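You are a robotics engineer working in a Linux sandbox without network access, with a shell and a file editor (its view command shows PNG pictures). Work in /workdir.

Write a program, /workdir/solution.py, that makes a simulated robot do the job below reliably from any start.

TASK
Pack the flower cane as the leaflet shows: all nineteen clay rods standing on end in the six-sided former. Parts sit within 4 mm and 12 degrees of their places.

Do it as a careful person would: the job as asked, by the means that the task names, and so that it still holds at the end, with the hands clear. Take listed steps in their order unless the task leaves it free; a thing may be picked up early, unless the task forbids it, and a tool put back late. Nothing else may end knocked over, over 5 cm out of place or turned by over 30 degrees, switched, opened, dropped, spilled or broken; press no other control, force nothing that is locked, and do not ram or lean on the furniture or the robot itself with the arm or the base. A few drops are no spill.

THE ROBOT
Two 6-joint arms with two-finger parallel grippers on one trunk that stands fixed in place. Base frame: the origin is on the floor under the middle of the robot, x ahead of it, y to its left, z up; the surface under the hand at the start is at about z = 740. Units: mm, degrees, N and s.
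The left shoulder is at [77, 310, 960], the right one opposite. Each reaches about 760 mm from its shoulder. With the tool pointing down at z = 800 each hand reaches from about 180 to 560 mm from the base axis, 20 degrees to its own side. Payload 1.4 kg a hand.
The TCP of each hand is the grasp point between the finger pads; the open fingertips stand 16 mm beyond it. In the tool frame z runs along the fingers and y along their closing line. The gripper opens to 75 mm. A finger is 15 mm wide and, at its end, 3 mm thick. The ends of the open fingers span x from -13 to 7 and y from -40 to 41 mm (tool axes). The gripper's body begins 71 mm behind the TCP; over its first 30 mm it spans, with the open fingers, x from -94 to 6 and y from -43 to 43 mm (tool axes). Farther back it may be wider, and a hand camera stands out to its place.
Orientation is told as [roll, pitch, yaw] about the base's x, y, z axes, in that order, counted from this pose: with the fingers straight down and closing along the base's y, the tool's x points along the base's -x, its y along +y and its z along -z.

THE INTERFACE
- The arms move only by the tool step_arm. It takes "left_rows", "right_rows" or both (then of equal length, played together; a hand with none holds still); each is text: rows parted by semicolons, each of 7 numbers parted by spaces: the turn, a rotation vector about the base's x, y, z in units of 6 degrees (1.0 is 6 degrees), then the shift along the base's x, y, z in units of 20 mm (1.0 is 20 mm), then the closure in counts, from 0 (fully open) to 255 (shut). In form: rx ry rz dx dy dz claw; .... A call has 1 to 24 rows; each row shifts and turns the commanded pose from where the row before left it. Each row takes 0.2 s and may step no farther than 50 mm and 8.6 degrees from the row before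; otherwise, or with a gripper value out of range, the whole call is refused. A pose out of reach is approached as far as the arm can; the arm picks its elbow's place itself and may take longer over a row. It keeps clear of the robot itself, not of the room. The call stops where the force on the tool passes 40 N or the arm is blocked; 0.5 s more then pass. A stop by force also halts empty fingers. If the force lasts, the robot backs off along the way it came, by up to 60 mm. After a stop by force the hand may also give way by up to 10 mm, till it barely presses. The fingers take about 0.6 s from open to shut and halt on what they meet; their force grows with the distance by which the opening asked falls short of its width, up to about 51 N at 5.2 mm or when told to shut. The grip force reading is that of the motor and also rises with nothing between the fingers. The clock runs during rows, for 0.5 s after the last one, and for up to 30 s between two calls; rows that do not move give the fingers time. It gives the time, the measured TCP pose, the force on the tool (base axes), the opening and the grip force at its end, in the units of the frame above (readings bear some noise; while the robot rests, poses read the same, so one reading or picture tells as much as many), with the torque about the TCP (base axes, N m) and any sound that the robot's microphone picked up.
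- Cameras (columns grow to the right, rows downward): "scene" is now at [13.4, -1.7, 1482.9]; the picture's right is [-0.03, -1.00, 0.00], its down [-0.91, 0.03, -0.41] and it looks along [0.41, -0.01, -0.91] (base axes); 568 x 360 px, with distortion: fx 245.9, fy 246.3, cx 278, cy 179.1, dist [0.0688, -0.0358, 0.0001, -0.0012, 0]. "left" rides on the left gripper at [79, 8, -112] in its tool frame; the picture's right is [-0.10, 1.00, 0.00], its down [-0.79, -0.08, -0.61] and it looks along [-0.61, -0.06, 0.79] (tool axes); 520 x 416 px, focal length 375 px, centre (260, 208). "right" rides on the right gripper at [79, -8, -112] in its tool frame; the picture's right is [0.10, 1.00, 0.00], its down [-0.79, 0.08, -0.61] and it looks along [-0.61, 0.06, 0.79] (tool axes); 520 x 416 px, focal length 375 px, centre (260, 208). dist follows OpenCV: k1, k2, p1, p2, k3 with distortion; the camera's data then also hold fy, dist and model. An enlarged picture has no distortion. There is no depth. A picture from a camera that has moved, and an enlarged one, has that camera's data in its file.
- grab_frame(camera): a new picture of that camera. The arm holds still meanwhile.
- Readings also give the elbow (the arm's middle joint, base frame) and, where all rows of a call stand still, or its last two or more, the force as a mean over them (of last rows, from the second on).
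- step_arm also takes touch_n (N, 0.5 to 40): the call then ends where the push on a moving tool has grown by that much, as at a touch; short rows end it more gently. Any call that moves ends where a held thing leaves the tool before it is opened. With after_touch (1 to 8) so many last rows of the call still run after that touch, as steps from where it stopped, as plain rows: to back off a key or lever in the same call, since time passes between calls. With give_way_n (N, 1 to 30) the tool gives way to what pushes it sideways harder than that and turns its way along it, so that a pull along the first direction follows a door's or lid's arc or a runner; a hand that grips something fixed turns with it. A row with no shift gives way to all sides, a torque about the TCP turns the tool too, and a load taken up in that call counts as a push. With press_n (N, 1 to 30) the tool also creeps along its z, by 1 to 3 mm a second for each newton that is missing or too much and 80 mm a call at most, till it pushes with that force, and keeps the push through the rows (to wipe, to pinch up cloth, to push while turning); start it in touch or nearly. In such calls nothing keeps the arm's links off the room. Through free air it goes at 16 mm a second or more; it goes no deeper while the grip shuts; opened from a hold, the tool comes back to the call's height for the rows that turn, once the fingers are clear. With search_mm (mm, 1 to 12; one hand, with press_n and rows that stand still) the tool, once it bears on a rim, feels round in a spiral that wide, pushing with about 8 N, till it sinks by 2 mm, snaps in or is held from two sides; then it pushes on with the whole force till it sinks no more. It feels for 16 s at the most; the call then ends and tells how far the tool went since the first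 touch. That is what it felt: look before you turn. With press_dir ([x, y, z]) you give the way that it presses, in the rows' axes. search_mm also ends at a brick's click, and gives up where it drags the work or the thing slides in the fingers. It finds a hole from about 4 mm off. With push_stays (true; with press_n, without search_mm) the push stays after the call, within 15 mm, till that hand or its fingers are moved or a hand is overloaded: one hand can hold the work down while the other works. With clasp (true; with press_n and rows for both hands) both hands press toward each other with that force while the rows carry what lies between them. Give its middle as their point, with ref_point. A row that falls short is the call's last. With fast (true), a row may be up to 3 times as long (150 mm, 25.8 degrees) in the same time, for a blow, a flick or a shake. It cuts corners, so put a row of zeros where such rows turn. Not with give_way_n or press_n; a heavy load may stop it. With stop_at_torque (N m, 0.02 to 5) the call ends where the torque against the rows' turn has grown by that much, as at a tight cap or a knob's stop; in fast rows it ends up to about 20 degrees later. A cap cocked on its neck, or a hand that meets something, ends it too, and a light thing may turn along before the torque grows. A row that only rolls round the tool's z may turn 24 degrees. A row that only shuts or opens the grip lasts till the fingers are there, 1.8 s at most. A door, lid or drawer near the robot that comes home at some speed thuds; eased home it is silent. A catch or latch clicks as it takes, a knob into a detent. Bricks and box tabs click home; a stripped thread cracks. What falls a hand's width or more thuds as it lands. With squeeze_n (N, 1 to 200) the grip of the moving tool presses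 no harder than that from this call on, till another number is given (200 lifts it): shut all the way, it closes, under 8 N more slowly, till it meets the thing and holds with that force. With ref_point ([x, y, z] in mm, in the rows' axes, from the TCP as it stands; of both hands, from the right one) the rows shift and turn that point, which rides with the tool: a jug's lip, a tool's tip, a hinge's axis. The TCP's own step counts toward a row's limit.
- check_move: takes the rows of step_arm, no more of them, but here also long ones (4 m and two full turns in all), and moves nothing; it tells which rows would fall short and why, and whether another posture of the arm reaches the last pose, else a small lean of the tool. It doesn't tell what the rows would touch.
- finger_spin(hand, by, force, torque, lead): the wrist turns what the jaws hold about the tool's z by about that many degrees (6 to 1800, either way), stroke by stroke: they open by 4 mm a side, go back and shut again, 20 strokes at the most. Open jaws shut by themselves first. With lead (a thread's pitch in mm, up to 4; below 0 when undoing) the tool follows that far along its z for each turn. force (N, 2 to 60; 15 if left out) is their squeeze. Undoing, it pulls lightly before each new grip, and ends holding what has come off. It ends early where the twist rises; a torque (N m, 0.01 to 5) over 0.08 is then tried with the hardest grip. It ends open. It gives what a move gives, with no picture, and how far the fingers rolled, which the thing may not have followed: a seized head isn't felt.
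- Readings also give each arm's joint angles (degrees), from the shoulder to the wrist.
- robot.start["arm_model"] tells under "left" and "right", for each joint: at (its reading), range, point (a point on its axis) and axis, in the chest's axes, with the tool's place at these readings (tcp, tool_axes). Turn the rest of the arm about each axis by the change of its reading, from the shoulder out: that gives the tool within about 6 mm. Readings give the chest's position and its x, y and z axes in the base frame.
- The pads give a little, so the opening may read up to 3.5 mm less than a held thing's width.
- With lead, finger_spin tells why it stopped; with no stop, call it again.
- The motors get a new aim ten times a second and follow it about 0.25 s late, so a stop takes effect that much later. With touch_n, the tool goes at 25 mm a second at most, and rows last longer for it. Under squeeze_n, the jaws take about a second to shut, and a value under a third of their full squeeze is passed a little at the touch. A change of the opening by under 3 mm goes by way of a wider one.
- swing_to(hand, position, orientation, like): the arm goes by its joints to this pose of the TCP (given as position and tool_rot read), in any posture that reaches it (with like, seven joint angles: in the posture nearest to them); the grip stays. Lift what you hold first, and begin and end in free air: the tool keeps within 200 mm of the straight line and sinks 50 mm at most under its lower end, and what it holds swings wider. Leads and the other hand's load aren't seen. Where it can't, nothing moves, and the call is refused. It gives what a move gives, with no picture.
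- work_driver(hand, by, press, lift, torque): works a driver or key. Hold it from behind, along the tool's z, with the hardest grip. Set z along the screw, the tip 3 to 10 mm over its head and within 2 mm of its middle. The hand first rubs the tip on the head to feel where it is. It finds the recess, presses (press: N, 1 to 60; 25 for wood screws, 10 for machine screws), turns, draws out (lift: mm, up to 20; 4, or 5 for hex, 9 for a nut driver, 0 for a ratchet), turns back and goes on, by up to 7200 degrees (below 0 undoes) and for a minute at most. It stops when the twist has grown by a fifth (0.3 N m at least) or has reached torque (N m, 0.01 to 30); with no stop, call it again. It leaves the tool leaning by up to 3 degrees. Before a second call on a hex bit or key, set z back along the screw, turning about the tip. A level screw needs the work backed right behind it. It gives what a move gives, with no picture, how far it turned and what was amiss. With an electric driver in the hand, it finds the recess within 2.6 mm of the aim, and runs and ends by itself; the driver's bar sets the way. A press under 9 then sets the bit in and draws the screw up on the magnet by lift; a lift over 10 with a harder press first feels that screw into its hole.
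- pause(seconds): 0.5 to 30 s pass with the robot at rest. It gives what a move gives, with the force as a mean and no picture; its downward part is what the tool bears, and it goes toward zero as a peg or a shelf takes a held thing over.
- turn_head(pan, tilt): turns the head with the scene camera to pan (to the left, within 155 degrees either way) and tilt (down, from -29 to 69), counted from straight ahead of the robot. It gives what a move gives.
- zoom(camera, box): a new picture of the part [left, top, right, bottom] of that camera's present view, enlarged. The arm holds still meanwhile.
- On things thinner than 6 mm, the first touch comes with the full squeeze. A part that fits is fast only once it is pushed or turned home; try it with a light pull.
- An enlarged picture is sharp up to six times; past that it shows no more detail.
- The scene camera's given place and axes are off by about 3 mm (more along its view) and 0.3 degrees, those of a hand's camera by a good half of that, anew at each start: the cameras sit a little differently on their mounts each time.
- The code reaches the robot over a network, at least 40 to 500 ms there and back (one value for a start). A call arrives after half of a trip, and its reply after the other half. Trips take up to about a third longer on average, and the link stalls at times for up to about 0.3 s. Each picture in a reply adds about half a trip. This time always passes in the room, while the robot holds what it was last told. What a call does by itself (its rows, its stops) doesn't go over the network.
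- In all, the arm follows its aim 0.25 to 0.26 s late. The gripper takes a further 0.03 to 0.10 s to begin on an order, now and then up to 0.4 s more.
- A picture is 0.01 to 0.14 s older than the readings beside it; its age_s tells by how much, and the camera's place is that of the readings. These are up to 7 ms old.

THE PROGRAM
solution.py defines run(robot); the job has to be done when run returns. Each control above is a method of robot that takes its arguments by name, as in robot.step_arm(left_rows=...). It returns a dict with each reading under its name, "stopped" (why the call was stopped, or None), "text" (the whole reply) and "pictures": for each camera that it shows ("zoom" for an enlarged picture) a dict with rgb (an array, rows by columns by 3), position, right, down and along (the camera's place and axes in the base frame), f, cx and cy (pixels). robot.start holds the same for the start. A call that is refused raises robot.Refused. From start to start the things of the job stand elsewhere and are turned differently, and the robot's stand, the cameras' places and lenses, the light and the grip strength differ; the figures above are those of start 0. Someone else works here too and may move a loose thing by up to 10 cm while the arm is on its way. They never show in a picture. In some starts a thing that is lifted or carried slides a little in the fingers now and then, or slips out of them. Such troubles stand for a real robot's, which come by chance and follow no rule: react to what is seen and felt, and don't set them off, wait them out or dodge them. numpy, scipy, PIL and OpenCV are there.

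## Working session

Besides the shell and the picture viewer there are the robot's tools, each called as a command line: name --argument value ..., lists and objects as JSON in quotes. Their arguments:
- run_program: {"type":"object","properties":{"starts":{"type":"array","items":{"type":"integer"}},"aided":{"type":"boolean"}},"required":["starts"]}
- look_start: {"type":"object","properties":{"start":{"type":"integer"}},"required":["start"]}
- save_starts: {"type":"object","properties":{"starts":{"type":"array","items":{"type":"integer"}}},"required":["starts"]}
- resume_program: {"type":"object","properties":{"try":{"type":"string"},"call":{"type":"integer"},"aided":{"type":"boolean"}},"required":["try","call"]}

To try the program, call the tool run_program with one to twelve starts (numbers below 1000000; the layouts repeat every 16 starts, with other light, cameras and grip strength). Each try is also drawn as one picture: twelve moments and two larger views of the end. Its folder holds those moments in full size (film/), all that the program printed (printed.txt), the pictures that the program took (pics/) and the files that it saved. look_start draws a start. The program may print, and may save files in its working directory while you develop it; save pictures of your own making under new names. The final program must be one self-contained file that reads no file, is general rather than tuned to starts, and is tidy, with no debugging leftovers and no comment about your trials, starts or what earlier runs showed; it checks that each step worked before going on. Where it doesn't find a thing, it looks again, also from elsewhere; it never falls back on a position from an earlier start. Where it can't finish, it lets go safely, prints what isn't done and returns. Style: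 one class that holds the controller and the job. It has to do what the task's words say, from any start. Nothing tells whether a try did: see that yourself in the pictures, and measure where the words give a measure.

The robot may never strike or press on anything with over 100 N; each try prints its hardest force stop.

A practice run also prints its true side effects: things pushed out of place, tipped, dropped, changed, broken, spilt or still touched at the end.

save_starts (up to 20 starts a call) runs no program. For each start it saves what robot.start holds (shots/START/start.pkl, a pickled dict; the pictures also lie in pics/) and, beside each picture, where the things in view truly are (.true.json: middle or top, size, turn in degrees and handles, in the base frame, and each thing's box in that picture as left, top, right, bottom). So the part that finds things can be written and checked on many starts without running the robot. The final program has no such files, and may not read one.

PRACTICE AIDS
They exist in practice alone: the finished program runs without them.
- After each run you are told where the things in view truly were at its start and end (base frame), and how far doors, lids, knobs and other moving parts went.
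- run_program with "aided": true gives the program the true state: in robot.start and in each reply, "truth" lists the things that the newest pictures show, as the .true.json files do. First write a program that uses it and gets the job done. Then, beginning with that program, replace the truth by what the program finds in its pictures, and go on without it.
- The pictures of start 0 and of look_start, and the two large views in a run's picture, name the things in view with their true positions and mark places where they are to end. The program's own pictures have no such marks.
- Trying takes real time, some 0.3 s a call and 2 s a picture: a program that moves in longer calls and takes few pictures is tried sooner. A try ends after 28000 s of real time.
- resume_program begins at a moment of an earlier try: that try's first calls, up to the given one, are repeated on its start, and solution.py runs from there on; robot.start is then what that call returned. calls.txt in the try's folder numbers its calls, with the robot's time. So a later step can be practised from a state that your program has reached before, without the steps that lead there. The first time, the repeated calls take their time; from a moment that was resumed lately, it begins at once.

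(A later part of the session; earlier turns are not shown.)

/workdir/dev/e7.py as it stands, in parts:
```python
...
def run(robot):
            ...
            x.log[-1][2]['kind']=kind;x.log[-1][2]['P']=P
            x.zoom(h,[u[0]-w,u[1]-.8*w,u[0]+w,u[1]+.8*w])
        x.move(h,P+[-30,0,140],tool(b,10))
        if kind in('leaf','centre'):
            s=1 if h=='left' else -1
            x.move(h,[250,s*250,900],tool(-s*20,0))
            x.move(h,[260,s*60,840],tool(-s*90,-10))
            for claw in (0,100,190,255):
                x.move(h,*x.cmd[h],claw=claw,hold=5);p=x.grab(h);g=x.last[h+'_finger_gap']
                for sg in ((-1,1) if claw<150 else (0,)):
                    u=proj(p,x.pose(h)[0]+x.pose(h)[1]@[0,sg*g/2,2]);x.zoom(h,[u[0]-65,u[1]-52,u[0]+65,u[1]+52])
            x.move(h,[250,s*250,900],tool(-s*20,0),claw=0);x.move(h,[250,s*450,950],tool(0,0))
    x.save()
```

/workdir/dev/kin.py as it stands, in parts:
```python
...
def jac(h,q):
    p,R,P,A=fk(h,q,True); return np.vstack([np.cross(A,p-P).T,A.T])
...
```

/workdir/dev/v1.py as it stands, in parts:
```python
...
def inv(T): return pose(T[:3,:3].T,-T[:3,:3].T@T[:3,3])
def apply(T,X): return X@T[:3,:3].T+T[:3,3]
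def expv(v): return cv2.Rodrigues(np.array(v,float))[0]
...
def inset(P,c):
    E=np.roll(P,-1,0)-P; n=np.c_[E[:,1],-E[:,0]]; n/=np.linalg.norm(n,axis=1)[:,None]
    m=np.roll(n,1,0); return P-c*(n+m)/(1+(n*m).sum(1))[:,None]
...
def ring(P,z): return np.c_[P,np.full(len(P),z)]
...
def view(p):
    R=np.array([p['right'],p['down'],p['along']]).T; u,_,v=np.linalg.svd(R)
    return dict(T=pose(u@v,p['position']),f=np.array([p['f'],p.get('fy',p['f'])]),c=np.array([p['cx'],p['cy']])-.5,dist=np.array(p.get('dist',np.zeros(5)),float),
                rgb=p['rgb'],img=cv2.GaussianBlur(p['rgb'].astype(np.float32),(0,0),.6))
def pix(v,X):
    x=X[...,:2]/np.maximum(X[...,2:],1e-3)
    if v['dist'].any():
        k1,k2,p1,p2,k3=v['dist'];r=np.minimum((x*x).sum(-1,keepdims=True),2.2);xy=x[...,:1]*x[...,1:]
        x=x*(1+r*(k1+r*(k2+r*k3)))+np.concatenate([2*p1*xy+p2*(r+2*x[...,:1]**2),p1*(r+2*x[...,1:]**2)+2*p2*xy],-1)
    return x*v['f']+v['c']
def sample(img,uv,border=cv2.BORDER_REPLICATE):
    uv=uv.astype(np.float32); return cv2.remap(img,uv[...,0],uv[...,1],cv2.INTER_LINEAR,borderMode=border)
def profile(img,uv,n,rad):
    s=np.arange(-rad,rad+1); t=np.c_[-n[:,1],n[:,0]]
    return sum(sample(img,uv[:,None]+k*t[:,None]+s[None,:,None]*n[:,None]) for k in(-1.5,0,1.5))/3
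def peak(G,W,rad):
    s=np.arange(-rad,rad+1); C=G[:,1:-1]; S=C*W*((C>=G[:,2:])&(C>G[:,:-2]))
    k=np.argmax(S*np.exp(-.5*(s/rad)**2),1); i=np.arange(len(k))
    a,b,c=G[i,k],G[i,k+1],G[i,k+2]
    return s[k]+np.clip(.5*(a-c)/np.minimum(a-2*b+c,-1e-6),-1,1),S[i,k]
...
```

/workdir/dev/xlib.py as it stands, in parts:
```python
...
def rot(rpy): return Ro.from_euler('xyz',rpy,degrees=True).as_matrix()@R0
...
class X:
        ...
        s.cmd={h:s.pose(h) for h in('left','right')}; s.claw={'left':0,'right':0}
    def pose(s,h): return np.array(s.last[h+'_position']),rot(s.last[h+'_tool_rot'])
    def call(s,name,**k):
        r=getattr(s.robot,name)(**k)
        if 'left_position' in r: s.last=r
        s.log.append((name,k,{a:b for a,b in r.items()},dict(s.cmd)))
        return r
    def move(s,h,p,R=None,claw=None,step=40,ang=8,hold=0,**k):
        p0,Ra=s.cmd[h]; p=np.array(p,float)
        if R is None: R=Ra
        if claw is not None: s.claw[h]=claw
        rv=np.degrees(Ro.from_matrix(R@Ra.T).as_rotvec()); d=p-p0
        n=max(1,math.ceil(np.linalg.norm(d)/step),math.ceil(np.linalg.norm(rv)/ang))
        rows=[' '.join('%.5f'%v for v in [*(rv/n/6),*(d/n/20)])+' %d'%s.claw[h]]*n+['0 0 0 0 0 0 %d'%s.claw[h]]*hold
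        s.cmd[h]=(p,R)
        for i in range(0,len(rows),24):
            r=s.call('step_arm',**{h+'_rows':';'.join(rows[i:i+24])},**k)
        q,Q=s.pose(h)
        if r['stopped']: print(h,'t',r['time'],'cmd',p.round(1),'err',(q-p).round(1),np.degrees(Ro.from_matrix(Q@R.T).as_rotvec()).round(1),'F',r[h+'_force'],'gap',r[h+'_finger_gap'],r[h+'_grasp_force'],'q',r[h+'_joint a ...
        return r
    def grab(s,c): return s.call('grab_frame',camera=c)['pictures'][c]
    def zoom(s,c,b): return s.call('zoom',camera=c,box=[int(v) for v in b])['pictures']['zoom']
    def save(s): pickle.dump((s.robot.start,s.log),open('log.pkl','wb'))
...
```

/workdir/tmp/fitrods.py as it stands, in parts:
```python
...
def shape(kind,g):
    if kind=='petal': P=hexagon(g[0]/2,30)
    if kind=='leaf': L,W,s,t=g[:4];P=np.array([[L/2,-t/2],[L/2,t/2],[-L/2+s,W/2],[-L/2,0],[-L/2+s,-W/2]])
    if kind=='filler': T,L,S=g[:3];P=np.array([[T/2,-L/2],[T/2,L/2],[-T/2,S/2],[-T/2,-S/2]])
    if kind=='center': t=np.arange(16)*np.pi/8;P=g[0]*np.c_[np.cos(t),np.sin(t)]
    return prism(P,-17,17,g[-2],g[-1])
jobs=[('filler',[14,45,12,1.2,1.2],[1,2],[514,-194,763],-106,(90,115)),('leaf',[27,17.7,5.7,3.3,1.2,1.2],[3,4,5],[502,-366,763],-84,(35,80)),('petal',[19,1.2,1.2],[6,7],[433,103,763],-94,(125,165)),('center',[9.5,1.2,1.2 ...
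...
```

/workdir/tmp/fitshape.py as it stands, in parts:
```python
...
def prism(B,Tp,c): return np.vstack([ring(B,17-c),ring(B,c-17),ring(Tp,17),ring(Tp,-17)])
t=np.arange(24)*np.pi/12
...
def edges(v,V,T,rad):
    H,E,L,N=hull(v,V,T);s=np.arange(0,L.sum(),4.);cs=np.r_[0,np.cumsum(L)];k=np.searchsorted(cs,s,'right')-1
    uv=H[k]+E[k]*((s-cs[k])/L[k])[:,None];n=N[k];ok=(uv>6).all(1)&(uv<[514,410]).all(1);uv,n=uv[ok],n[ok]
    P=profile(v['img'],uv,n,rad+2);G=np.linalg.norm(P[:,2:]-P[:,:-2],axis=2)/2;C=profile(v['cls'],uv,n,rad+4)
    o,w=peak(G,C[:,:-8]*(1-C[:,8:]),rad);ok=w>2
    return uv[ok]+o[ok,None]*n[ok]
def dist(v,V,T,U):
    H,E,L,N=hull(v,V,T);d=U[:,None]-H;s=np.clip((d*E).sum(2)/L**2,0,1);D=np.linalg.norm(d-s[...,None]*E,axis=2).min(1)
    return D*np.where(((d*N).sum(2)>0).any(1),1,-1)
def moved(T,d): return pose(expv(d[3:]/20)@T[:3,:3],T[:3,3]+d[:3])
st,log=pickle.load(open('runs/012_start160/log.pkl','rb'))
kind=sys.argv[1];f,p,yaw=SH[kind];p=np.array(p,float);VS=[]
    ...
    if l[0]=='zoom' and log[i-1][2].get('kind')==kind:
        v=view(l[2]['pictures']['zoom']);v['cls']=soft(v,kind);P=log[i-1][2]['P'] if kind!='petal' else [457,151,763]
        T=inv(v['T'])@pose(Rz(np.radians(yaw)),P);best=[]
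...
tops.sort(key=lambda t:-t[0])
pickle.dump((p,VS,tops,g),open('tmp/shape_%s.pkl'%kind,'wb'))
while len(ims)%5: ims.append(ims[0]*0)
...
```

View /workdir/tmp/a.png

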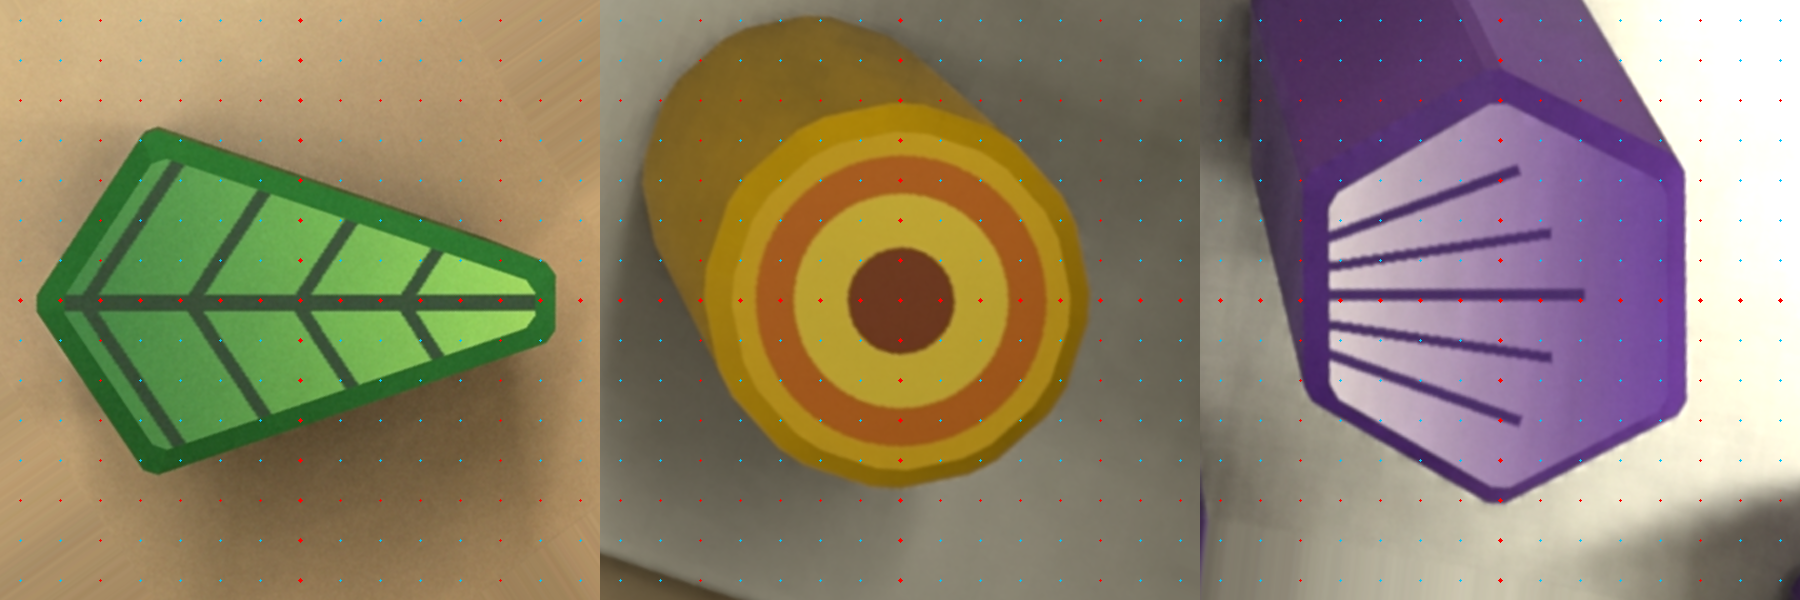

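```bash
cd /workdir; cat > tmp/fitshape2.py <<'EOF'
src=open('tmp/fitshape.py').read();exec(src[:src.index("st,log=")])
def bevel(P,b):
    E=np.roll(P,-1,0)-P;E/=np.linalg.norm(E,axis=1)[:,None];return np.stack([P-b*np.roll(E,1,0),P+b*E],1).reshape(-1,2)
def sy(h):
    h=np.reshape(h,(-1,2));m=h[::-1]*[1,-1];return np.vstack([h,m[m[:,1]!=0]])
def both(L): return L+[(a,-b,c,-d) for a,b,c,d in L if b or d]
def leaf(p):
    P=sy([13.5,p[0],p[1],p[2],p[3],0]);return prism(bevel(P,p[4]),bevel(inset(P,p[5]),p[6]),p[7]),both([(-9,0,10.5,0)]+[(x+y0*p[10],y0,x+y1*p[10],y1) for x,y0,y1 in zip(p[8]+p[9]*np.arange(4),[1.2,1.2,1.2,1.0],[6,4.8,3.4,2.1])]),[]
def petal(p):
    P=sy([9.5,p[0],p[1],p[2],p[3],p[4]]);return prism(bevel(P,p[5]),bevel(inset(P,p[6]),p[7]),p[8]),both([(-7,0,3.5,0),(-7,p[9],2,p[10]),(-7,p[11],.3,p[12])]),[]
def filler(p):
    P=sy([7,p[0],p[1],p[2]]);return prism(bevel(P,p[3]),bevel(sy(p[4:8]),p[8]),p[9]),[],[(p[10],p[11],p[13],1),(p[10],-p[11],p[13],1),(p[12],0,p[13],1)]
def centre(p):
    c=np.c_[np.cos(t),np.sin(t)];return prism(p[0]*c,p[1]*c,p[2]),[],[(0,0,p[3],-1),(0,0,p[4],1),(0,0,p[5],-1)]
kind=sys.argv[1];F=globals()[kind]
p=np.array(dict(leaf=[1.8,-7.6,9,-13.8,.7,1.2,.7,1.2,-10.8,5.3,.67],petal=[6,0,11.2,-9.5,5.5,.7,1.2,.7,1.2,1.67,3,3.47,6],filler=[23,-7.16,6.3,.5,6.2,20.5,-6,5.3,.5,1.2,2.4,9,-2.9,2.1],centre=[9.67,8.46,1.2,2.65,5.35,7.25])[kind],float)
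_,VS,_,g=pickle.load(open('tmp/shape_%s.pkl'%kind,'rb'));p0=p.copy();n=len(p)
if kind=='centre': VS=VS[:-1]
def decal(p):
    _,L,C=F(p);X=[];D=[];K=[]
    for a,b,c,d in L:
        A,B=np.array([a,b]),np.array([c,d])
        for s in np.linspace(0,1,8): X.append(A+s*(B-A));D.append((B-A)/np.linalg.norm(B-A));K.append(0)
    for x,y,r,s in C:
        for a in np.arange(16)*np.pi/8: X.append([x+r*np.cos(a),y+r*np.sin(a)]);D.append([-np.sin(a),np.cos(a)]);K.append(s)
    return ring(np.array(X),17),ring(np.array(D),0),np.array(K)
def dmeas(v,T,rad):
    X,D,K=decal(p);uv=pix(v,apply(T,X));t=pix(v,apply(T,X+.1*D))-uv;nn=np.c_[t[:,1],-t[:,0]]/np.linalg.norm(t,axis=1)[:,None]
    side=np.sign(((pix(v,apply(T,X+.1*np.c_[D[:,1],-D[:,0],D[:,2]]))-uv)*nn).sum(1))
    c=-(T[:3,2]@T[:3,3])/np.linalg.norm(T[:3,3]);P=profile(v['img'][...,:2].sum(2),uv,nn,rad+4)
    G=np.where(K[:,None]==0,(P[:,:-6]+P[:,6:])/2-(P[:,2:-4]+2*P[:,3:-3]+P[:,4:-2])/4,-(P[:,4:-2]-P[:,2:-4])/2*(K*side)[:,None])
    o,w=peak(G,1,rad);return uv+o[:,None]*nn,nn,(w>2)*(c>.25)
for rad in(5,4,3):
    US=[edges(v,F(p)[0],T,rad) for v,T in VS];DS=[dmeas(v,T,rad) for v,T in VS]
    def res(x):
        V=F(x[:n])[0];X=decal(x[:n])[0];r=[(x[:n]-p0)*.3,x[n:]*.1]
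        for i,((v,T),U,(u,nn,w)) in enumerate(zip(VS,US,DS)):
            T2=moved(T,x[n+6*i:n+6*i+6]);r+=[dist(v,V,T2,U),((u-pix(v,apply(T2,X)))*nn).sum(1)*w]
        return np.concatenate(r)
    r=least_squares(res,np.r_[p,np.zeros(6*len(VS))],loss='cauchy',f_scale=.6 if rad==5 else .4,max_nfev=25);p=r.x[:n]
    for i,a in enumerate(VS): a[1]=moved(a[1],r.x[n+6*i:n+6*i+6])
    print(p.round(3).tolist(),'mad',np.median(np.abs(r.fun[r.fun!=0])))
print('sd',np.sqrt(np.diag(np.linalg.inv(r.jac.T@r.jac)))[:n]*.5)
print('decal mad',[round(float(np.median(np.abs(((u-pix(v,apply(T,decal(p)[0])))*nn).sum(1)))),2) for (v,T),(u,nn,w) in zip(VS,DS)])
print('sil mad',[round(float(np.median(np.abs(dist(v,F(p)[0],T,U)))),2) for (v,T),U in zip(VS,US)])
print('world',np.array([np.r_[(v['T']@T)[:3,3],Ro.from_matrix((v['T']@T)[:3,:3]).as_euler('xyz',True)] for v,T in VS]).round(1).tolist())
EOF
(for k in filler petal; do echo $k; python3 tmp/fitshape2.py $k; done) > tmp/o1.txt 2>&1 & (for k in leaf centre; do echo $k; python3 tmp/fitshape2.py $k; done) > tmp/o2.txt 2>&1; wait; cat tmp/o1.txt tmp/o2.txt
```

```text
filler
[22.67, -7.392, 6.38, 0.518, 5.783, 19.462, -6.111, 6.03, 0.583, 1.186, 2.944, 9.04, -2.198, 1.935] mad 0.09312648674717192
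[22.709, -7.422, 6.385, 0.536, 5.834, 19.608, -6.212, 5.982, 0.655, 1.194, 2.927, 9.05, -2.223, 2.039] mad 0.07130586969186525
[22.716, -7.428, 6.386, 0.539, 5.848, 19.626, -6.243, 5.962, 0.687, 1.196, 2.925, 9.052, -2.227, 2.039] mad 0.0687123097630034
sd [0.03 0.02 0.02 0.03 0.07 0.12 0.09 0.11 0.15 0.02 0.02 0.02 0.02 0.01]
decal mad [0.07, 0.09, 0.05, 0.06, 0.08, 0.1, 0.19]
sil mad [0.05, 0.06, 0.07, 0.08, 0.07, 0.07, 0.11]
world [[506.0, -232.6, 768.2, 5.0, 1.2, -91.2], [502.3, -221.0, 769.3, 3.1, 2.3, -91.6], [499.7, -227.2, 783.8, 4.6, 0.4, -91.7], [503.9, -234.8, 770.3, 4.8, 1.0, -91.1], [506.1, -233.9, 768.8, 4.8, 0.9, -90.8], [503.5, -245.6, 771.7, 6.7, -1.1, -91.3], [496.9, -244.5, 782.0, 6.8, -2.4, -92.2]]
petal
[6.311, -0.122, 11.151, -9.761, 5.593, 0.534, 1.232, 0.563, 1.256, 1.703, 3.049, 3.504, 6.078] mad 0.10064128890954264
[6.304, -0.119, 11.148, -9.761, 5.593, 0.535, 1.237, 0.531, 1.259, 1.7, 3.048, 3.499, 6.075] mad 0.07380587949030838
[6.303, -0.118, 11.147, -9.759, 5.593, 0.536, 1.238, 0.532, 1.26, 1.7, 3.048, 3.498, 6.074] mad 0.07340378200966194
sd [0.02 0.02 0.01 0.03 0.02 0.02 0.03 0.09 0.02 0.02 0.02 0.02 0.02]
decal mad [0.08, 0.11, 0.17, 0.05, 0.18, 0.04, 0.23, 0.07]
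sil mad [0.05, 0.07, 0.15, 0.07, 0.08, 0.04, 0.13, 0.13]
world [[432.2, 110.6, 761.8, 0.1, 3.1, -73.2], [428.5, 105.9, 751.6, -4.1, 3.7, -74.4], [432.7, 108.5, 752.3, -3.6, 0.2, -75.9], [454.1, 162.7, 762.4, -0.3, 2.8, -74.5], [450.7, 159.5, 763.7, -1.9, 5.8, -76.6], [454.9, 160.2, 763.6, 0.1, 3.3, -75.0], [455.0, 160.7, 774.4, 2.6, -0.1, -73.6], [454.7, 161.8, 772.3, 2.2, -0.6, -74.3]]
leaf
[1.719, -7.785, 8.939, -13.631, 0.31, 1.086, 0.756, 1.116, -10.972, 5.397, 0.654] mad 0.19966507009861062
[1.719, -7.776, 8.94, -13.624, 0.307, 1.08, 0.762, 1.119, -11.01, 5.43, 0.648] mad 0.15073970817279356
[1.72, -7.775, 8.941, -13.623, 0.309, 1.079, 0.764, 1.122, -11.017, 5.438, 0.646] mad 0.14181917671422029
sd [0.02 0.03 0.02 0.04 0.04 0.03 0.07 0.02 0.04 0.01 0.01]
decal mad [0.24, 0.19, 0.1, 0.46, 1.93, 1.54, 1.27, 0.12, 0.87]
sil mad [0.12, 0.17, 0.08, 0.15, 0.11, 0.11, 0.19, 0.17, 0.07]
world [[366.5, -486.7, 760.5, 0.9, 4.7, 172.0], [369.9, -475.1, 759.3, -1.7, 3.1, 171.3], [364.9, -476.7, 777.5, 1.7, 3.8, 170.7], [362.8, -487.3, 765.2, 2.1, 4.3, 171.5], [354.8, -489.7, 758.8, 5.1, -3.9, 170.5], [356.2, -489.2, 755.8, 5.4, -2.4, 171.2], [358.2, -491.3, 752.0, 2.7, 5.4, 171.2], [348.5, -493.5, 749.6, 5.1, 5.2, 170.6], [340.5, -491.0, 757.0, 7.0, 3.3, 169.4]]
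centre
[9.664, 8.478, 1.19, 2.651, 5.368, 7.272] mad 0.17985602368334502
[9.664, 8.483, 1.191, 2.652, 5.368, 7.272] mad 0.1600620446448065
[9.664, 8.483, 1.19, 2.653, 5.368, 7.272] mad 0.15920989638914768
sd [0.01 0.03 0.02 0.01 0.01 0.01]
decal mad [0.1, 0.11, 0.11, 0.09, 0.08, 0.08, 0.18]
sil mad [0.44, 0.19, 0.11, 0.32, 0.43, 0.22, 0.13]
world [[429.0, 289.0, 764.4, 2.6, 0.5, -6.4], [428.6, 288.1, 757.9, 0.5, 4.1, -7.6], [429.5, 293.5, 757.8, -0.4, 2.0, -12.1], [426.9, 291.3, 764.7, 3.3, 1.9, -11.6], [424.5, 292.2, 766.3, 5.0, 2.2, 8.2], [428.0, 293.6, 767.7, 4.3, 0.2, 1.3], [435.4, 292.9, 776.9, 2.3, -3.9, 7.5]]
```

```bash
cd /workdir; python3 - <<'EOF'
s=open('tmp/fitshape2.py').read()
s=s.replace("for s in np.linspace(0,1,8): X.append(A+s*(B-A));D.append((B-A)/np.linalg.norm(B-A));K.append(0)",
"""t_=(B-A)/np.linalg.norm(B-A);n_=np.array([t_[1],-t_[0]]);w_=p[-2] if b==0 and d==0 else p[-1]
        for s in np.linspace(0,1,6):
            for e in(1,-1): X.append(A+s*(B-A)+e*w_*n_);D.append(e*t_);K.append(-1)""")
s=s.replace("-10.8,5.3,.67]","-10.8,5.3,.67,.38,.3]").replace("3.47,6]","3.47,6,.25,.25]")
open('tmp/fitshape2.py','w').write(s)
EOF
python3 tmp/fitshape2.py petal > tmp/o1.txt 2>&1 & python3 tmp/fitshape2.py leaf > tmp/o2.txt 2>&1; wait; grep -v world tmp/o1.txt tmp/o2.txt | cut -d: -f2-
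```

```text
[6.315, -0.127, 11.156, -9.771, 5.597, 0.534, 1.227, 0.559, 1.254, 1.708, 3.05, 3.507, 6.084, 0.292, 0.262] mad 0.11927206384378869
[6.307, -0.122, 11.151, -9.767, 5.594, 0.535, 1.232, 0.531, 1.255, 1.702, 3.05, 3.502, 6.08, 0.299, 0.265] mad 0.09393105602844051
[6.306, -0.121, 11.15, -9.764, 5.592, 0.537, 1.234, 0.528, 1.256, 1.701, 3.049, 3.5, 6.079, 0.3, 0.265] mad 0.09182263677626093
sd [0.02 0.02 0.01 0.03 0.02 0.02 0.03 0.1  0.02 0.02 0.02 0.02 0.02 0.01 0.01]
decal mad [0.19, 0.14, 0.31, 0.25, 0.15, 0.14, 0.47, 0.74]
sil mad [0.05, 0.07, 0.15, 0.08, 0.08, 0.04, 0.1, 0.12]
[1.73, -7.755, 8.941, -13.621, 0.311, 1.081, 0.774, 1.048, -10.978, 5.407, 0.656, 0.44, 0.331] mad 0.22077196740981223
[1.73, -7.753, 8.94, -13.62, 0.308, 1.079, 0.774, 1.042, -10.98, 5.41, 0.654, 0.44, 0.332] mad 0.1797172204628361
[1.731, -7.75, 8.939, -13.619, 0.307, 1.077, 0.775, 1.039, -10.983, 5.412, 0.654, 0.441, 0.332] mad 0.17469751529198949
sd [0.02 0.03 0.02 0.04 0.03 0.02 0.08 0.02 0.04 0.01 0.   0.02 0.  ]
decal mad [1.0, 0.3, 0.16, 0.32, 1.88, 1.26, 0.29, 0.15, 1.0]
sil mad [0.17, 0.2, 0.08, 0.24, 0.11, 0.14, 0.34, 0.13, 0.07]
```

```bash
cd /workdir; cat >> tmp/fitshape2.py <<'EOF'
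ims=[]
for (v,T),(u,nn,w),U in zip(VS,DS,US):
    im=cv2.resize(np.uint8(255*(v['rgb']/255)**.7),None,fx=1.15,fy=1.15)
    for a in pix(v,apply(T,decal(p)[0])): cv2.circle(im,np.int32((a+.5)*1.15),1,(255,0,0),-1)
    for a in pix(v,apply(T,F(p)[0])): cv2.circle(im,np.int32((a+.5)*1.15),1,(255,255,0),-1)
    ims.append(im)
Image.fromarray(np.hstack([ims[i] for i in(0,4,5)])).save('tmp/a.png')
EOF
python3 tmp/fitshape2.py leaf >/dev/null
```

```text
(no output)
```

View /workdir/tmp/a.png

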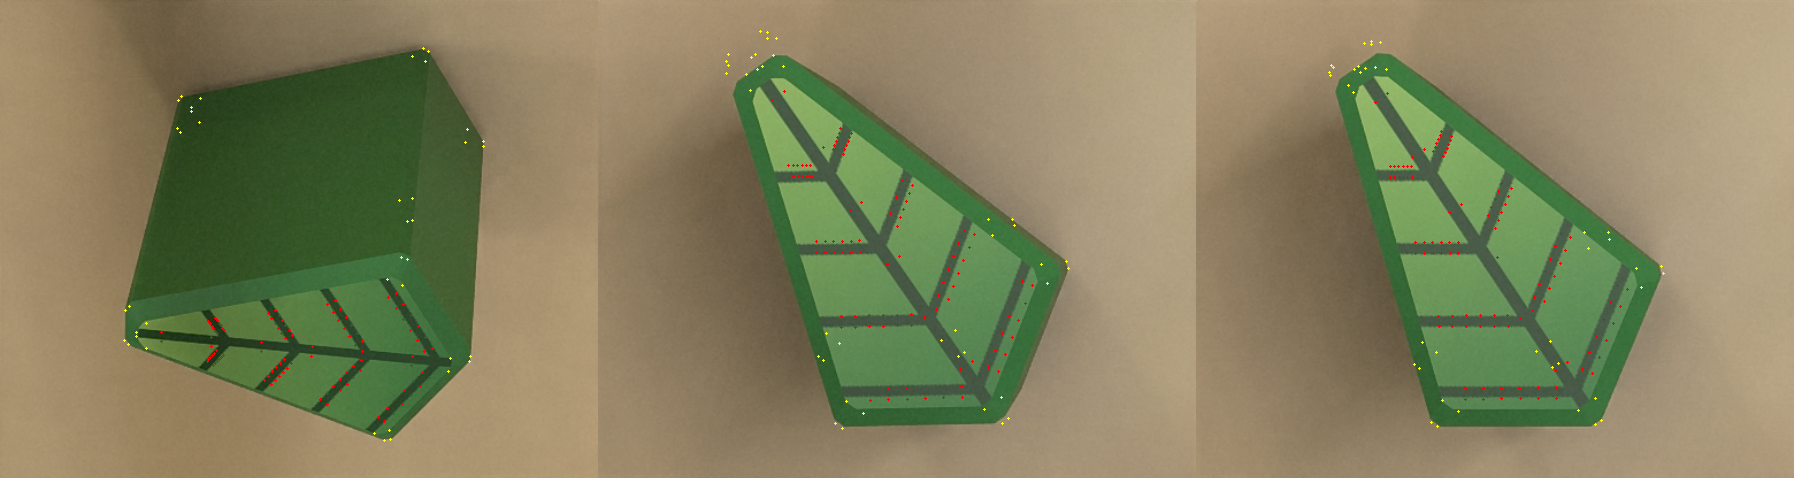

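```bash
cd /workdir; python3 - <<'EOF'
s=open('tmp/fitshape2.py').read()
s=s.replace("for rad in(5,4,3):","""if kind=='leaf':
    for a in VS[4:6]:
        v,T=a;top=apply(T,np.array([0,0,17.]));R=inv(v['T'])[:3,:3]@Ro.from_euler('xyz',[3,2,171],True).as_matrix();a[1]=pose(R,top*1.03-R[:,2]*17)
for rad in(14,10,7,5,4,3):""").replace("f_scale=.6 if rad==5 else .4","f_scale=rad/7")
s=s.replace("leaf=[1.8,-7.6,9,-13.8,.7,1.2,.7,1.2,","leaf=[1.9,-7.6,9,-13.8,.55,1.2,.55,1.2,")
open('tmp/fitshape2.py','w').write(s)
EOF
python3 tmp/fitshape2.py leaf
```

```text
[1.955, -7.521, 9.023, -13.426, 0.534, 1.251, 0.587, 1.237, -10.725, 5.392, 0.656, 0.424, 0.337] mad 0.1013572653224912
[1.955, -7.516, 9.021, -13.42, 0.536, 1.257, 0.57, 1.235, -10.714, 5.387, 0.655, 0.421, 0.339] mad 0.08923955429163598
[1.955, -7.519, 9.021, -13.423, 0.533, 1.25, 0.551, 1.23, -10.714, 5.386, 0.655, 0.419, 0.338] mad 0.08319770841931719
[1.955, -7.525, 9.022, -13.429, 0.53, 1.241, 0.522, 1.226, -10.719, 5.387, 0.655, 0.413, 0.337] mad 0.07997900314435874
[1.955, -7.528, 9.023, -13.433, 0.528, 1.237, 0.513, 1.225, -10.722, 5.388, 0.655, 0.406, 0.337] mad 0.07770540654095076
[1.954, -7.532, 9.023, -13.437, 0.526, 1.232, 0.476, 1.224, -10.725, 5.389, 0.655, 0.376, 0.337] mad 0.0729649781616962
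sd [0.01 0.02 0.01 0.02 0.01 0.01 0.06 0.01 0.02 0.01 0.   0.01 0.  ]
decal mad [0.15, 0.11, 0.18, 0.12, 0.23, 0.24, 0.23, 0.12, 0.34]
sil mad [0.05, 0.05, 0.09, 0.06, 0.05, 0.05, 0.07, 0.07, 0.04]
world [[366.8, -485.2, 762.6, 2.2, 4.7, 172.0], [370.3, -472.8, 760.6, -0.1, 3.2, 171.3], [364.8, -476.4, 777.7, 1.9, 3.9, 171.0], [363.7, -487.6, 764.6, 2.1, 4.5, 171.7], [357.8, -490.0, 752.3, 1.3, 4.8, 171.2], [358.8, -488.9, 752.2, 1.5, 4.8, 171.7], [357.6, -491.9, 753.5, 1.8, 5.7, 171.1], [348.1, -493.8, 750.0, 4.8, 5.4, 170.5], [341.4, -491.1, 756.9, 7.0, 4.0, 169.6]]
```

```bash
cd /workdir; cat > tmp/t.py <<'EOF'
src=open('tmp/fitshape.py').read();exec(src[:src.index("st,log=")])
st,log=pickle.load(open('runs/012_start160/log.pkl','rb'))
F=[];last=None
for i,l in enumerate(log):
    if 'left_position' in l[2]: last=l[2]
    if l[0]=='zoom' and 'kind' not in log[i-1][2] or l[0]=='grab_frame' and 'kind' not in l[2]:
        h=l[1]['camera'];v=view(list(l[2]['pictures'].values())[0]);v['M']=inv(pose(rot(last[h+'_tool_rot']),last[h+'_position']))@v['T'];v['g']=last[h+'_finger_gap'];v['h']=h;v['z']=l[0]=='zoom';F.append(v)
pickle.dump(F,open('tmp/fing.pkl','wb'))
for v in F[:1]+F[10:11]: print(v['h'],v['g'],v['M'].round(4))
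print([v['g'] for v in F])
Z=[v for v in F if v['z']]
def ray(v,u): return v['M'][:3,:3]@np.r_[(np.array(u)-v['c'])/v['f'],1]
for n,a,b in(('padtip',(274,83),(259,88)),('knee',(280,181),(229,181))):
    d1,d2=ray(Z[0],a),ray(Z[1],b);s=np.linalg.lstsq(np.c_[-d1,d2],[0,Z[0]['g'],0],rcond=None)[0];print(n,Z[0]['M'][:3,3]+s[0]*d1,Z[0]['M'][:3,3]+s[1]*d2)
    if n=='padtip': C=Z[0]['M'][:3,3].copy();C[1]-=(C+s[0]*d1)[1]+Z[0]['g']/2
ims=[]
for v,sg in((Z[0],-1),(Z[1],1),(F[0],-1),(F[0],1)):
    M=v['M'].copy();M[:3,3]=C;k=8 if v['z'] else 4
    x,z=np.meshgrid((np.arange(400)-(250 if v['z'] else 330))/k,20-np.arange(400)/k);G=np.stack([x,0*x+sg*v['g']/2,z],-1)
    im=np.uint8(255*(sample(v['rgb'],pix(v,apply(inv(M),G)),0)/255)**.5)
    for X in range(-80,30,5 if v['z'] else 10):
        for Zz in range(-80,21,5 if v['z'] else 10): cv2.circle(im,(int(X*k+(250 if v['z'] else 330)),int((20-Zz)*k)),1,(255,0,0) if X==0 or Zz==0 else (0,255,255),-1)
    ims.append(im)
Image.fromarray(np.hstack(ims)).save('tmp/a.png')
EOF
python3 tmp/t.py
```

```text
right 75.0 [[   0.1    -0.79   -0.61   78.84]
 [   1.      0.08    0.06   -8.2 ]
 [  -0.     -0.61    0.79 -112.75]
 [   0.      0.      0.      1.  ]]
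left 75.0 [[  -0.1    -0.79   -0.61   79.46]
 [   1.     -0.08   -0.06    7.13]
 [  -0.     -0.61    0.79 -113.09]
 [   0.      0.      0.      1.  ]]
[75.0, 75.0, 75.0, 46.0, 46.0, 46.0, 19.0, 19.0, 0.0, 0.0, 75.0, 75.0, 75.0, 46.0, 46.0, 46.0, 19.0, 19.0, 0.0, 0.0]
padtip [  7.81 -37.92  11.33] [ 7.68 37.08 11.25]
knee [ -3.13 -38.06  11.54] [-3.36 36.94 11.4 ]
```

View /workdir/tmp/a.png

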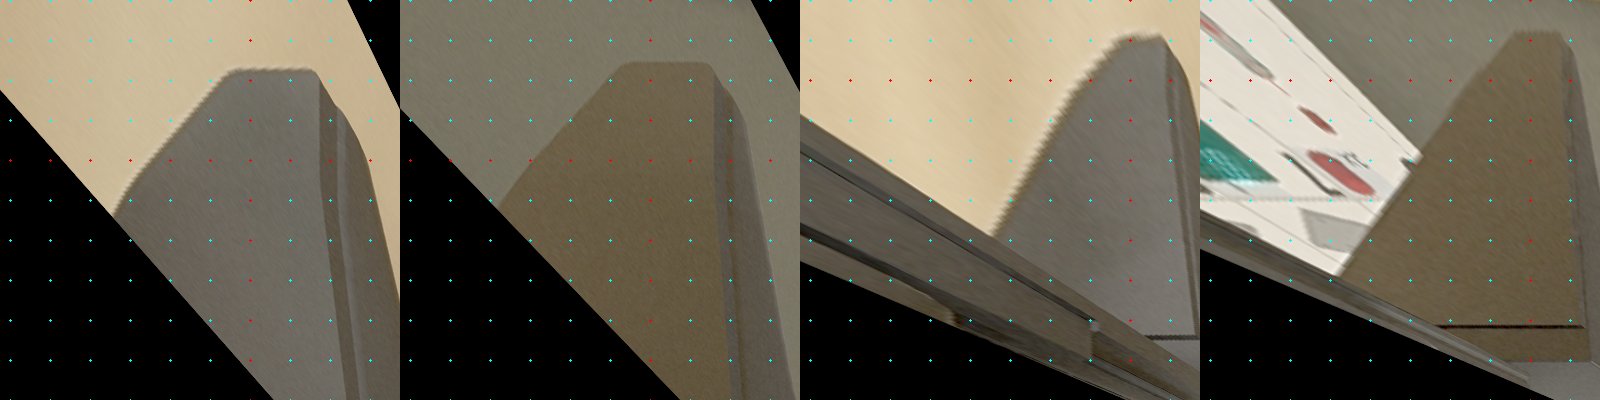

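```bash
cd /workdir; cat > tmp/fitfing.py <<'EOF'
src=open('tmp/fitshape.py').read();exec(src[:src.index("st,log=")])
F=[v for v in pickle.load(open('tmp/fing.pkl','rb')) if v['h']==sys.argv[1]]
# pad: y0, front x, tip z, back x, knee x,z, far x ; outer: tip(x,y,z) knee(x,y,z) far(x,y)
p=np.array([0,7.8,11.5,-3.2,-16,-4,-31, 9,3.2,10.3, 9.5,8.3,-8, 12,26, 0,0,0,0,0,0.])
def segs(p,g):
    out=[]
    for s in(-1,1):
        Y=lambda y:s*(g/2+y)
        P=np.array([[p[1],Y(p[0]),p[2]],[p[3],Y(p[0]),p[2]],[p[4],Y(p[0]),p[5]],[p[6],Y(p[0]),-35]])
        O=np.array([[p[7],Y(p[8]),p[9]],[p[10],Y(p[11]),p[12]],[p[13],Y(p[14]),-38]])
        for Q in([O,P] if g>40 else [O]):
            for a,b in zip(Q,Q[1:]):
                for k in np.linspace(.15,.85,12): out.append(np.r_[a+k*(b-a),(b-a)/np.linalg.norm(b-a)])
    return np.array(out)
def TT(v,p): return inv(v['M'])@pose(expv(p[18:21]/100),p[15:18])
p0=p.copy()
for rad in(16,10,6,4,3):
    obs=[]
    for v in F:
        r_=rad if v['z'] else max(2,rad//3);S=segs(p,v['g']);T=TT(v,p);uv=pix(v,apply(T,S[:,:3]));t=pix(v,apply(T,S[:,:3]+.1*S[:,3:]))-uv;n=np.c_[t[:,1],-t[:,0]]/np.linalg.norm(t,axis=1)[:,None]
        P=profile(v['img'],uv,n,r_+2);G=np.linalg.norm(P[:,2:]-P[:,:-2],axis=2)/2;o,w=peak(G,1,r_)
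        obs.append((uv+o[:,None]*n,n,(w>5)*((uv>5).all(1)&(uv<[515,411]).all(1))))
    def res(x): return np.concatenate([((u-pix(v,apply(TT(v,x),segs(x,v['g'])[:,:3])))*n).sum(1)*w for v,(u,n,w) in zip(F,obs)]+[(x-p0)*np.r_[np.ones(15)*.05,5,.05,5,.5,.5,.5]])
    r=least_squares(res,p,loss='cauchy',f_scale=rad/6);p=r.x;print(p.round(2).tolist(),np.median(np.abs(r.fun[r.fun!=0])))
ims=[]
for v in [F[i] for i in(0,2,7)]:
    im=np.uint8(255*(v['rgb']/255)**.6)
    for a in pix(v,apply(TT(v,p),segs(p,v['g'])[:,:3])): cv2.circle(im,np.int32(a+.5),1,(255,0,0),-1)
    ims.append(im)
Image.fromarray(np.hstack(ims)).save('tmp/a.png')
EOF
python3 tmp/fitfing.py left; python3 tmp/fitfing.py right
```

```text
[-0.04, -2.97, 13.93, -3.44, -18.06, -2.56, -32.91, 8.41, 3.21, 8.91, 5.01, 1.81, 14.6, 12.85, 26.53, -0.0, -0.58, 0.01, -1.63, 0.32, -1.55] 0.3284500015244456
[-0.04, -12.99, 13.64, -3.59, -17.4, -1.95, -33.54, 3.45, 19.11, 19.41, 8.71, 2.55, 8.64, 2.8, 22.69, -0.0, -0.69, 0.0, -1.9, 0.46, -2.11] 0.2709548549697649
[-0.07, -31.28, 13.79, -1.11, -15.99, 2.29, -45.65, 9.0, 3.2, 10.3, 3.64, 9.19, -3.98, -2.34, 20.26, -0.0, -0.73, 0.0, -2.04, -18.59, -2.28] 0.21432873281960726
[0.12, 9.88, 11.04, -6.95, -16.32, 0.48, -35.62, 5.25, 8.21, -1.06, 7.33, 8.57, -15.44, 7.98, 17.61, -0.0, -0.44, -0.0, -0.71, 0.07, -1.15] 0.21535612974597196
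[0.19, 9.72, 13.9, -4.83, -16.53, 0.73, -36.01, 4.39, 6.04, 10.94, 8.11, 7.9, -15.56, 8.75, 16.63, -0.0, -0.41, 0.0, -0.55, -0.08, -0.99] 0.20133775339813492
[0.08, -5.55, 11.63, -2.76, -14.66, -1.63, -35.07, 7.87, 4.68, 6.09, 4.24, 9.65, -5.67, 13.35, 34.89, -0.0, 0.64, 0.04, 4.1, 1.01, 4.99] 0.4571639912138208
[0.03, -12.77, 11.66, -1.41, -16.91, -1.74, -43.57, -0.48, 12.85, -14.16, 5.14, 7.97, -6.99, 11.69, 20.89, -0.0, 0.41, -0.01, 3.5, -12.32, 3.81] 0.46628523302526226
[-0.04, -31.8, 10.08, -2.54, -11.53, 2.61, -45.03, 2.26, 10.95, -13.46, 6.98, 6.36, -9.33, 11.79, 18.91, -0.0, 0.51, -0.01, 3.3, -14.72, 4.98] 0.4192623888146234
[0.07, -184.39, 9.52, -3.92, -16.55, -1.05, -44.6, 14.98, -1.97, -2.23, 5.76, 7.59, -8.64, 12.39, 17.99, -0.0, 0.68, 0.0, 3.9, -15.49, 5.41] 0.27134087786277533
[0.13, -86.44, 3.59, -10.48, -16.5, -3.68, -34.77, 11.65, 1.48, -2.07, 5.63, 8.94, -7.43, 20.3, 17.1, -0.0, 0.75, -0.0, 3.0, 0.05, 5.83] 0.3338716603374525
```

View /workdir/tmp/a.png

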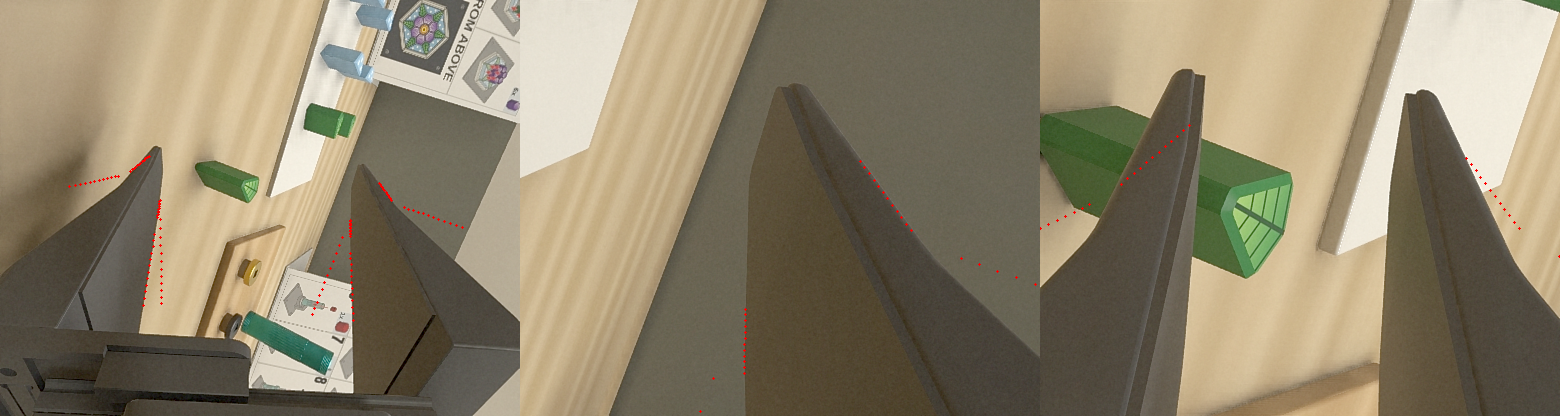

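```bash
cd /workdir; cat > tmp/t.py <<'EOF'
src=open('tmp/fitshape.py').read();exec(src[:src.index("st,log=")])
np.set_printoptions(precision=4)
A=pickle.load(open('tmp/fing.pkl','rb'));Z=[v for v in A if v['z']];print(Z[0]['M'],Z[0]['f'],Z[0]['c'])
np.set_printoptions(precision=2)
O=dict(padtip=[(0,-1,274,83),(1,1,259,88),(2,-1,274,85),(3,1,262,87),(4,-1,166,76),(4,1,366,94)],knee=[(0,-1,280,181),(1,1,229,181),(3,1,240,180)],
 otip=[(0,-1,252,74),(1,1,275,84),(2,-1,255,76),(3,1,279,82),(4,-1,147,69),(4,1,383,90),(5,-1,258,79),(5,1,272,80)],oknee=[(0,-1,103,238),(1,1,413,258),(2,-1,132,240),(3,1,392,265),(4,-1,53,237),(4,1,478,272),(5,-1,188,259),(5,1,348,255)])
def res(x):
    r=[];D=pose(expv([x[1]/100,0,x[2]/100]),[0,x[0],0])
    for k,(n,L) in enumerate(O.items()):
        for i,s,u,w in L:
            P=x[3+3*k:6+3*k];r+=list(pix(Z[i],apply(inv(Z[i]['M'])@D,np.array([P[0],s*(P[1]+Z[i]['g']/2),P[2]])))-[u,w])
    return np.r_[r,x[1:3],(x[7]-x[4])*20]
r=least_squares(res,np.r_[0,0,0,8,0,12,-3,0,12,8,2,12,8,8,0.]);print(r.x[:3],r.x[3:].reshape(-1,3),np.abs(r.fun).mean(),[v['g'] for v in Z[:6]])
print([(l[2]['right_finger_gap']) for l in pickle.load(open('runs/012_start160/log.pkl','rb'))[1] if l[0]=='step_arm'][-36:-20])
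EOF
python3 tmp/t.py
```

```text
[[   0.0972   -0.7868   -0.6095   78.8388]
 [   0.9953    0.0762    0.0604   -8.2021]
 [  -0.001    -0.6125    0.7905 -112.753 ]
 [   0.        0.        0.        1.    ]] [1500.2 1500.2] [667.5 323.5]
[-0.48  0.19  0.31] [[  8.48  -0.19  10.19]
 [ -2.5   -0.16  10.46]
 [  9.84   1.08   8.97]
 [  9.15   6.85 -17.31]] 2.6059102232435403 [75.0, 75.0, 46.0, 46.0, 19.0, 0.0]
[75.0, 75.0, 75.0, 46.0, 19.0, 0.0, 74.7, 74.7, 74.7, 74.7, 74.7, 74.7, 74.7, 74.7, 74.7, 74.7]
```

```bash
cd /workdir; cat >> tmp/t.py <<'EOF'
print(r.fun[:-3].reshape(-1,2).round(1).tolist())
ims=[]
for k,(n,L) in enumerate(O.items()):
    if n!='padtip': continue
    for i,s,u,w in L:
        im=np.uint8(255*(Z[i]['rgb'][w-25:w+25,u-25:u+25]/255)**.6);im=cv2.resize(im,(250,250),interpolation=cv2.INTER_CUBIC);cv2.circle(im,(127,127),2,(255,0,0),-1);ims.append(im)
Image.fromarray(np.hstack(ims)).save('tmp/a.png')
print([v['c'] for v in Z[:6]],[v['f'][0] for v in Z[:6]])
EOF
python3 tmp/t.py | tail -2
```

```text
[[-1.8, -1.0], [1.5, -1.0], [-4.2, -0.7], [-4.0, -0.1], [-1.3, 1.3], [-4.0, 0.5], [-0.7, 0.0], [2.4, -1.2], [-4.1, 0.9], [2.5, 0.0], [5.2, -1.4], [-0.7, 0.6], [-3.1, 0.3], [4.3, 0.9], [-4.7, -0.3], [-3.1, -0.3], [6.0, 0.7], [2.9, 1.5], [7.1, 6.8], [2.4, 2.8], [-1.1, -1.5], [6.0, 0.1], [-7.8, -2.0], [-6.9, -12.5], [5.4, 5.4]]
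[array([667.5, 323.5]), array([-136.5,  259.5]), array([511.5, 311.5]), array([ 15.5, 271.5]), array([259.5, 291.5]), array([259.5, 291.5])] [np.float64(1500.2), np.float64(1500.2), np.float64(1500.2), np.float64(1500.2), np.float64(1500.2), np.float64(1500.2)]
```

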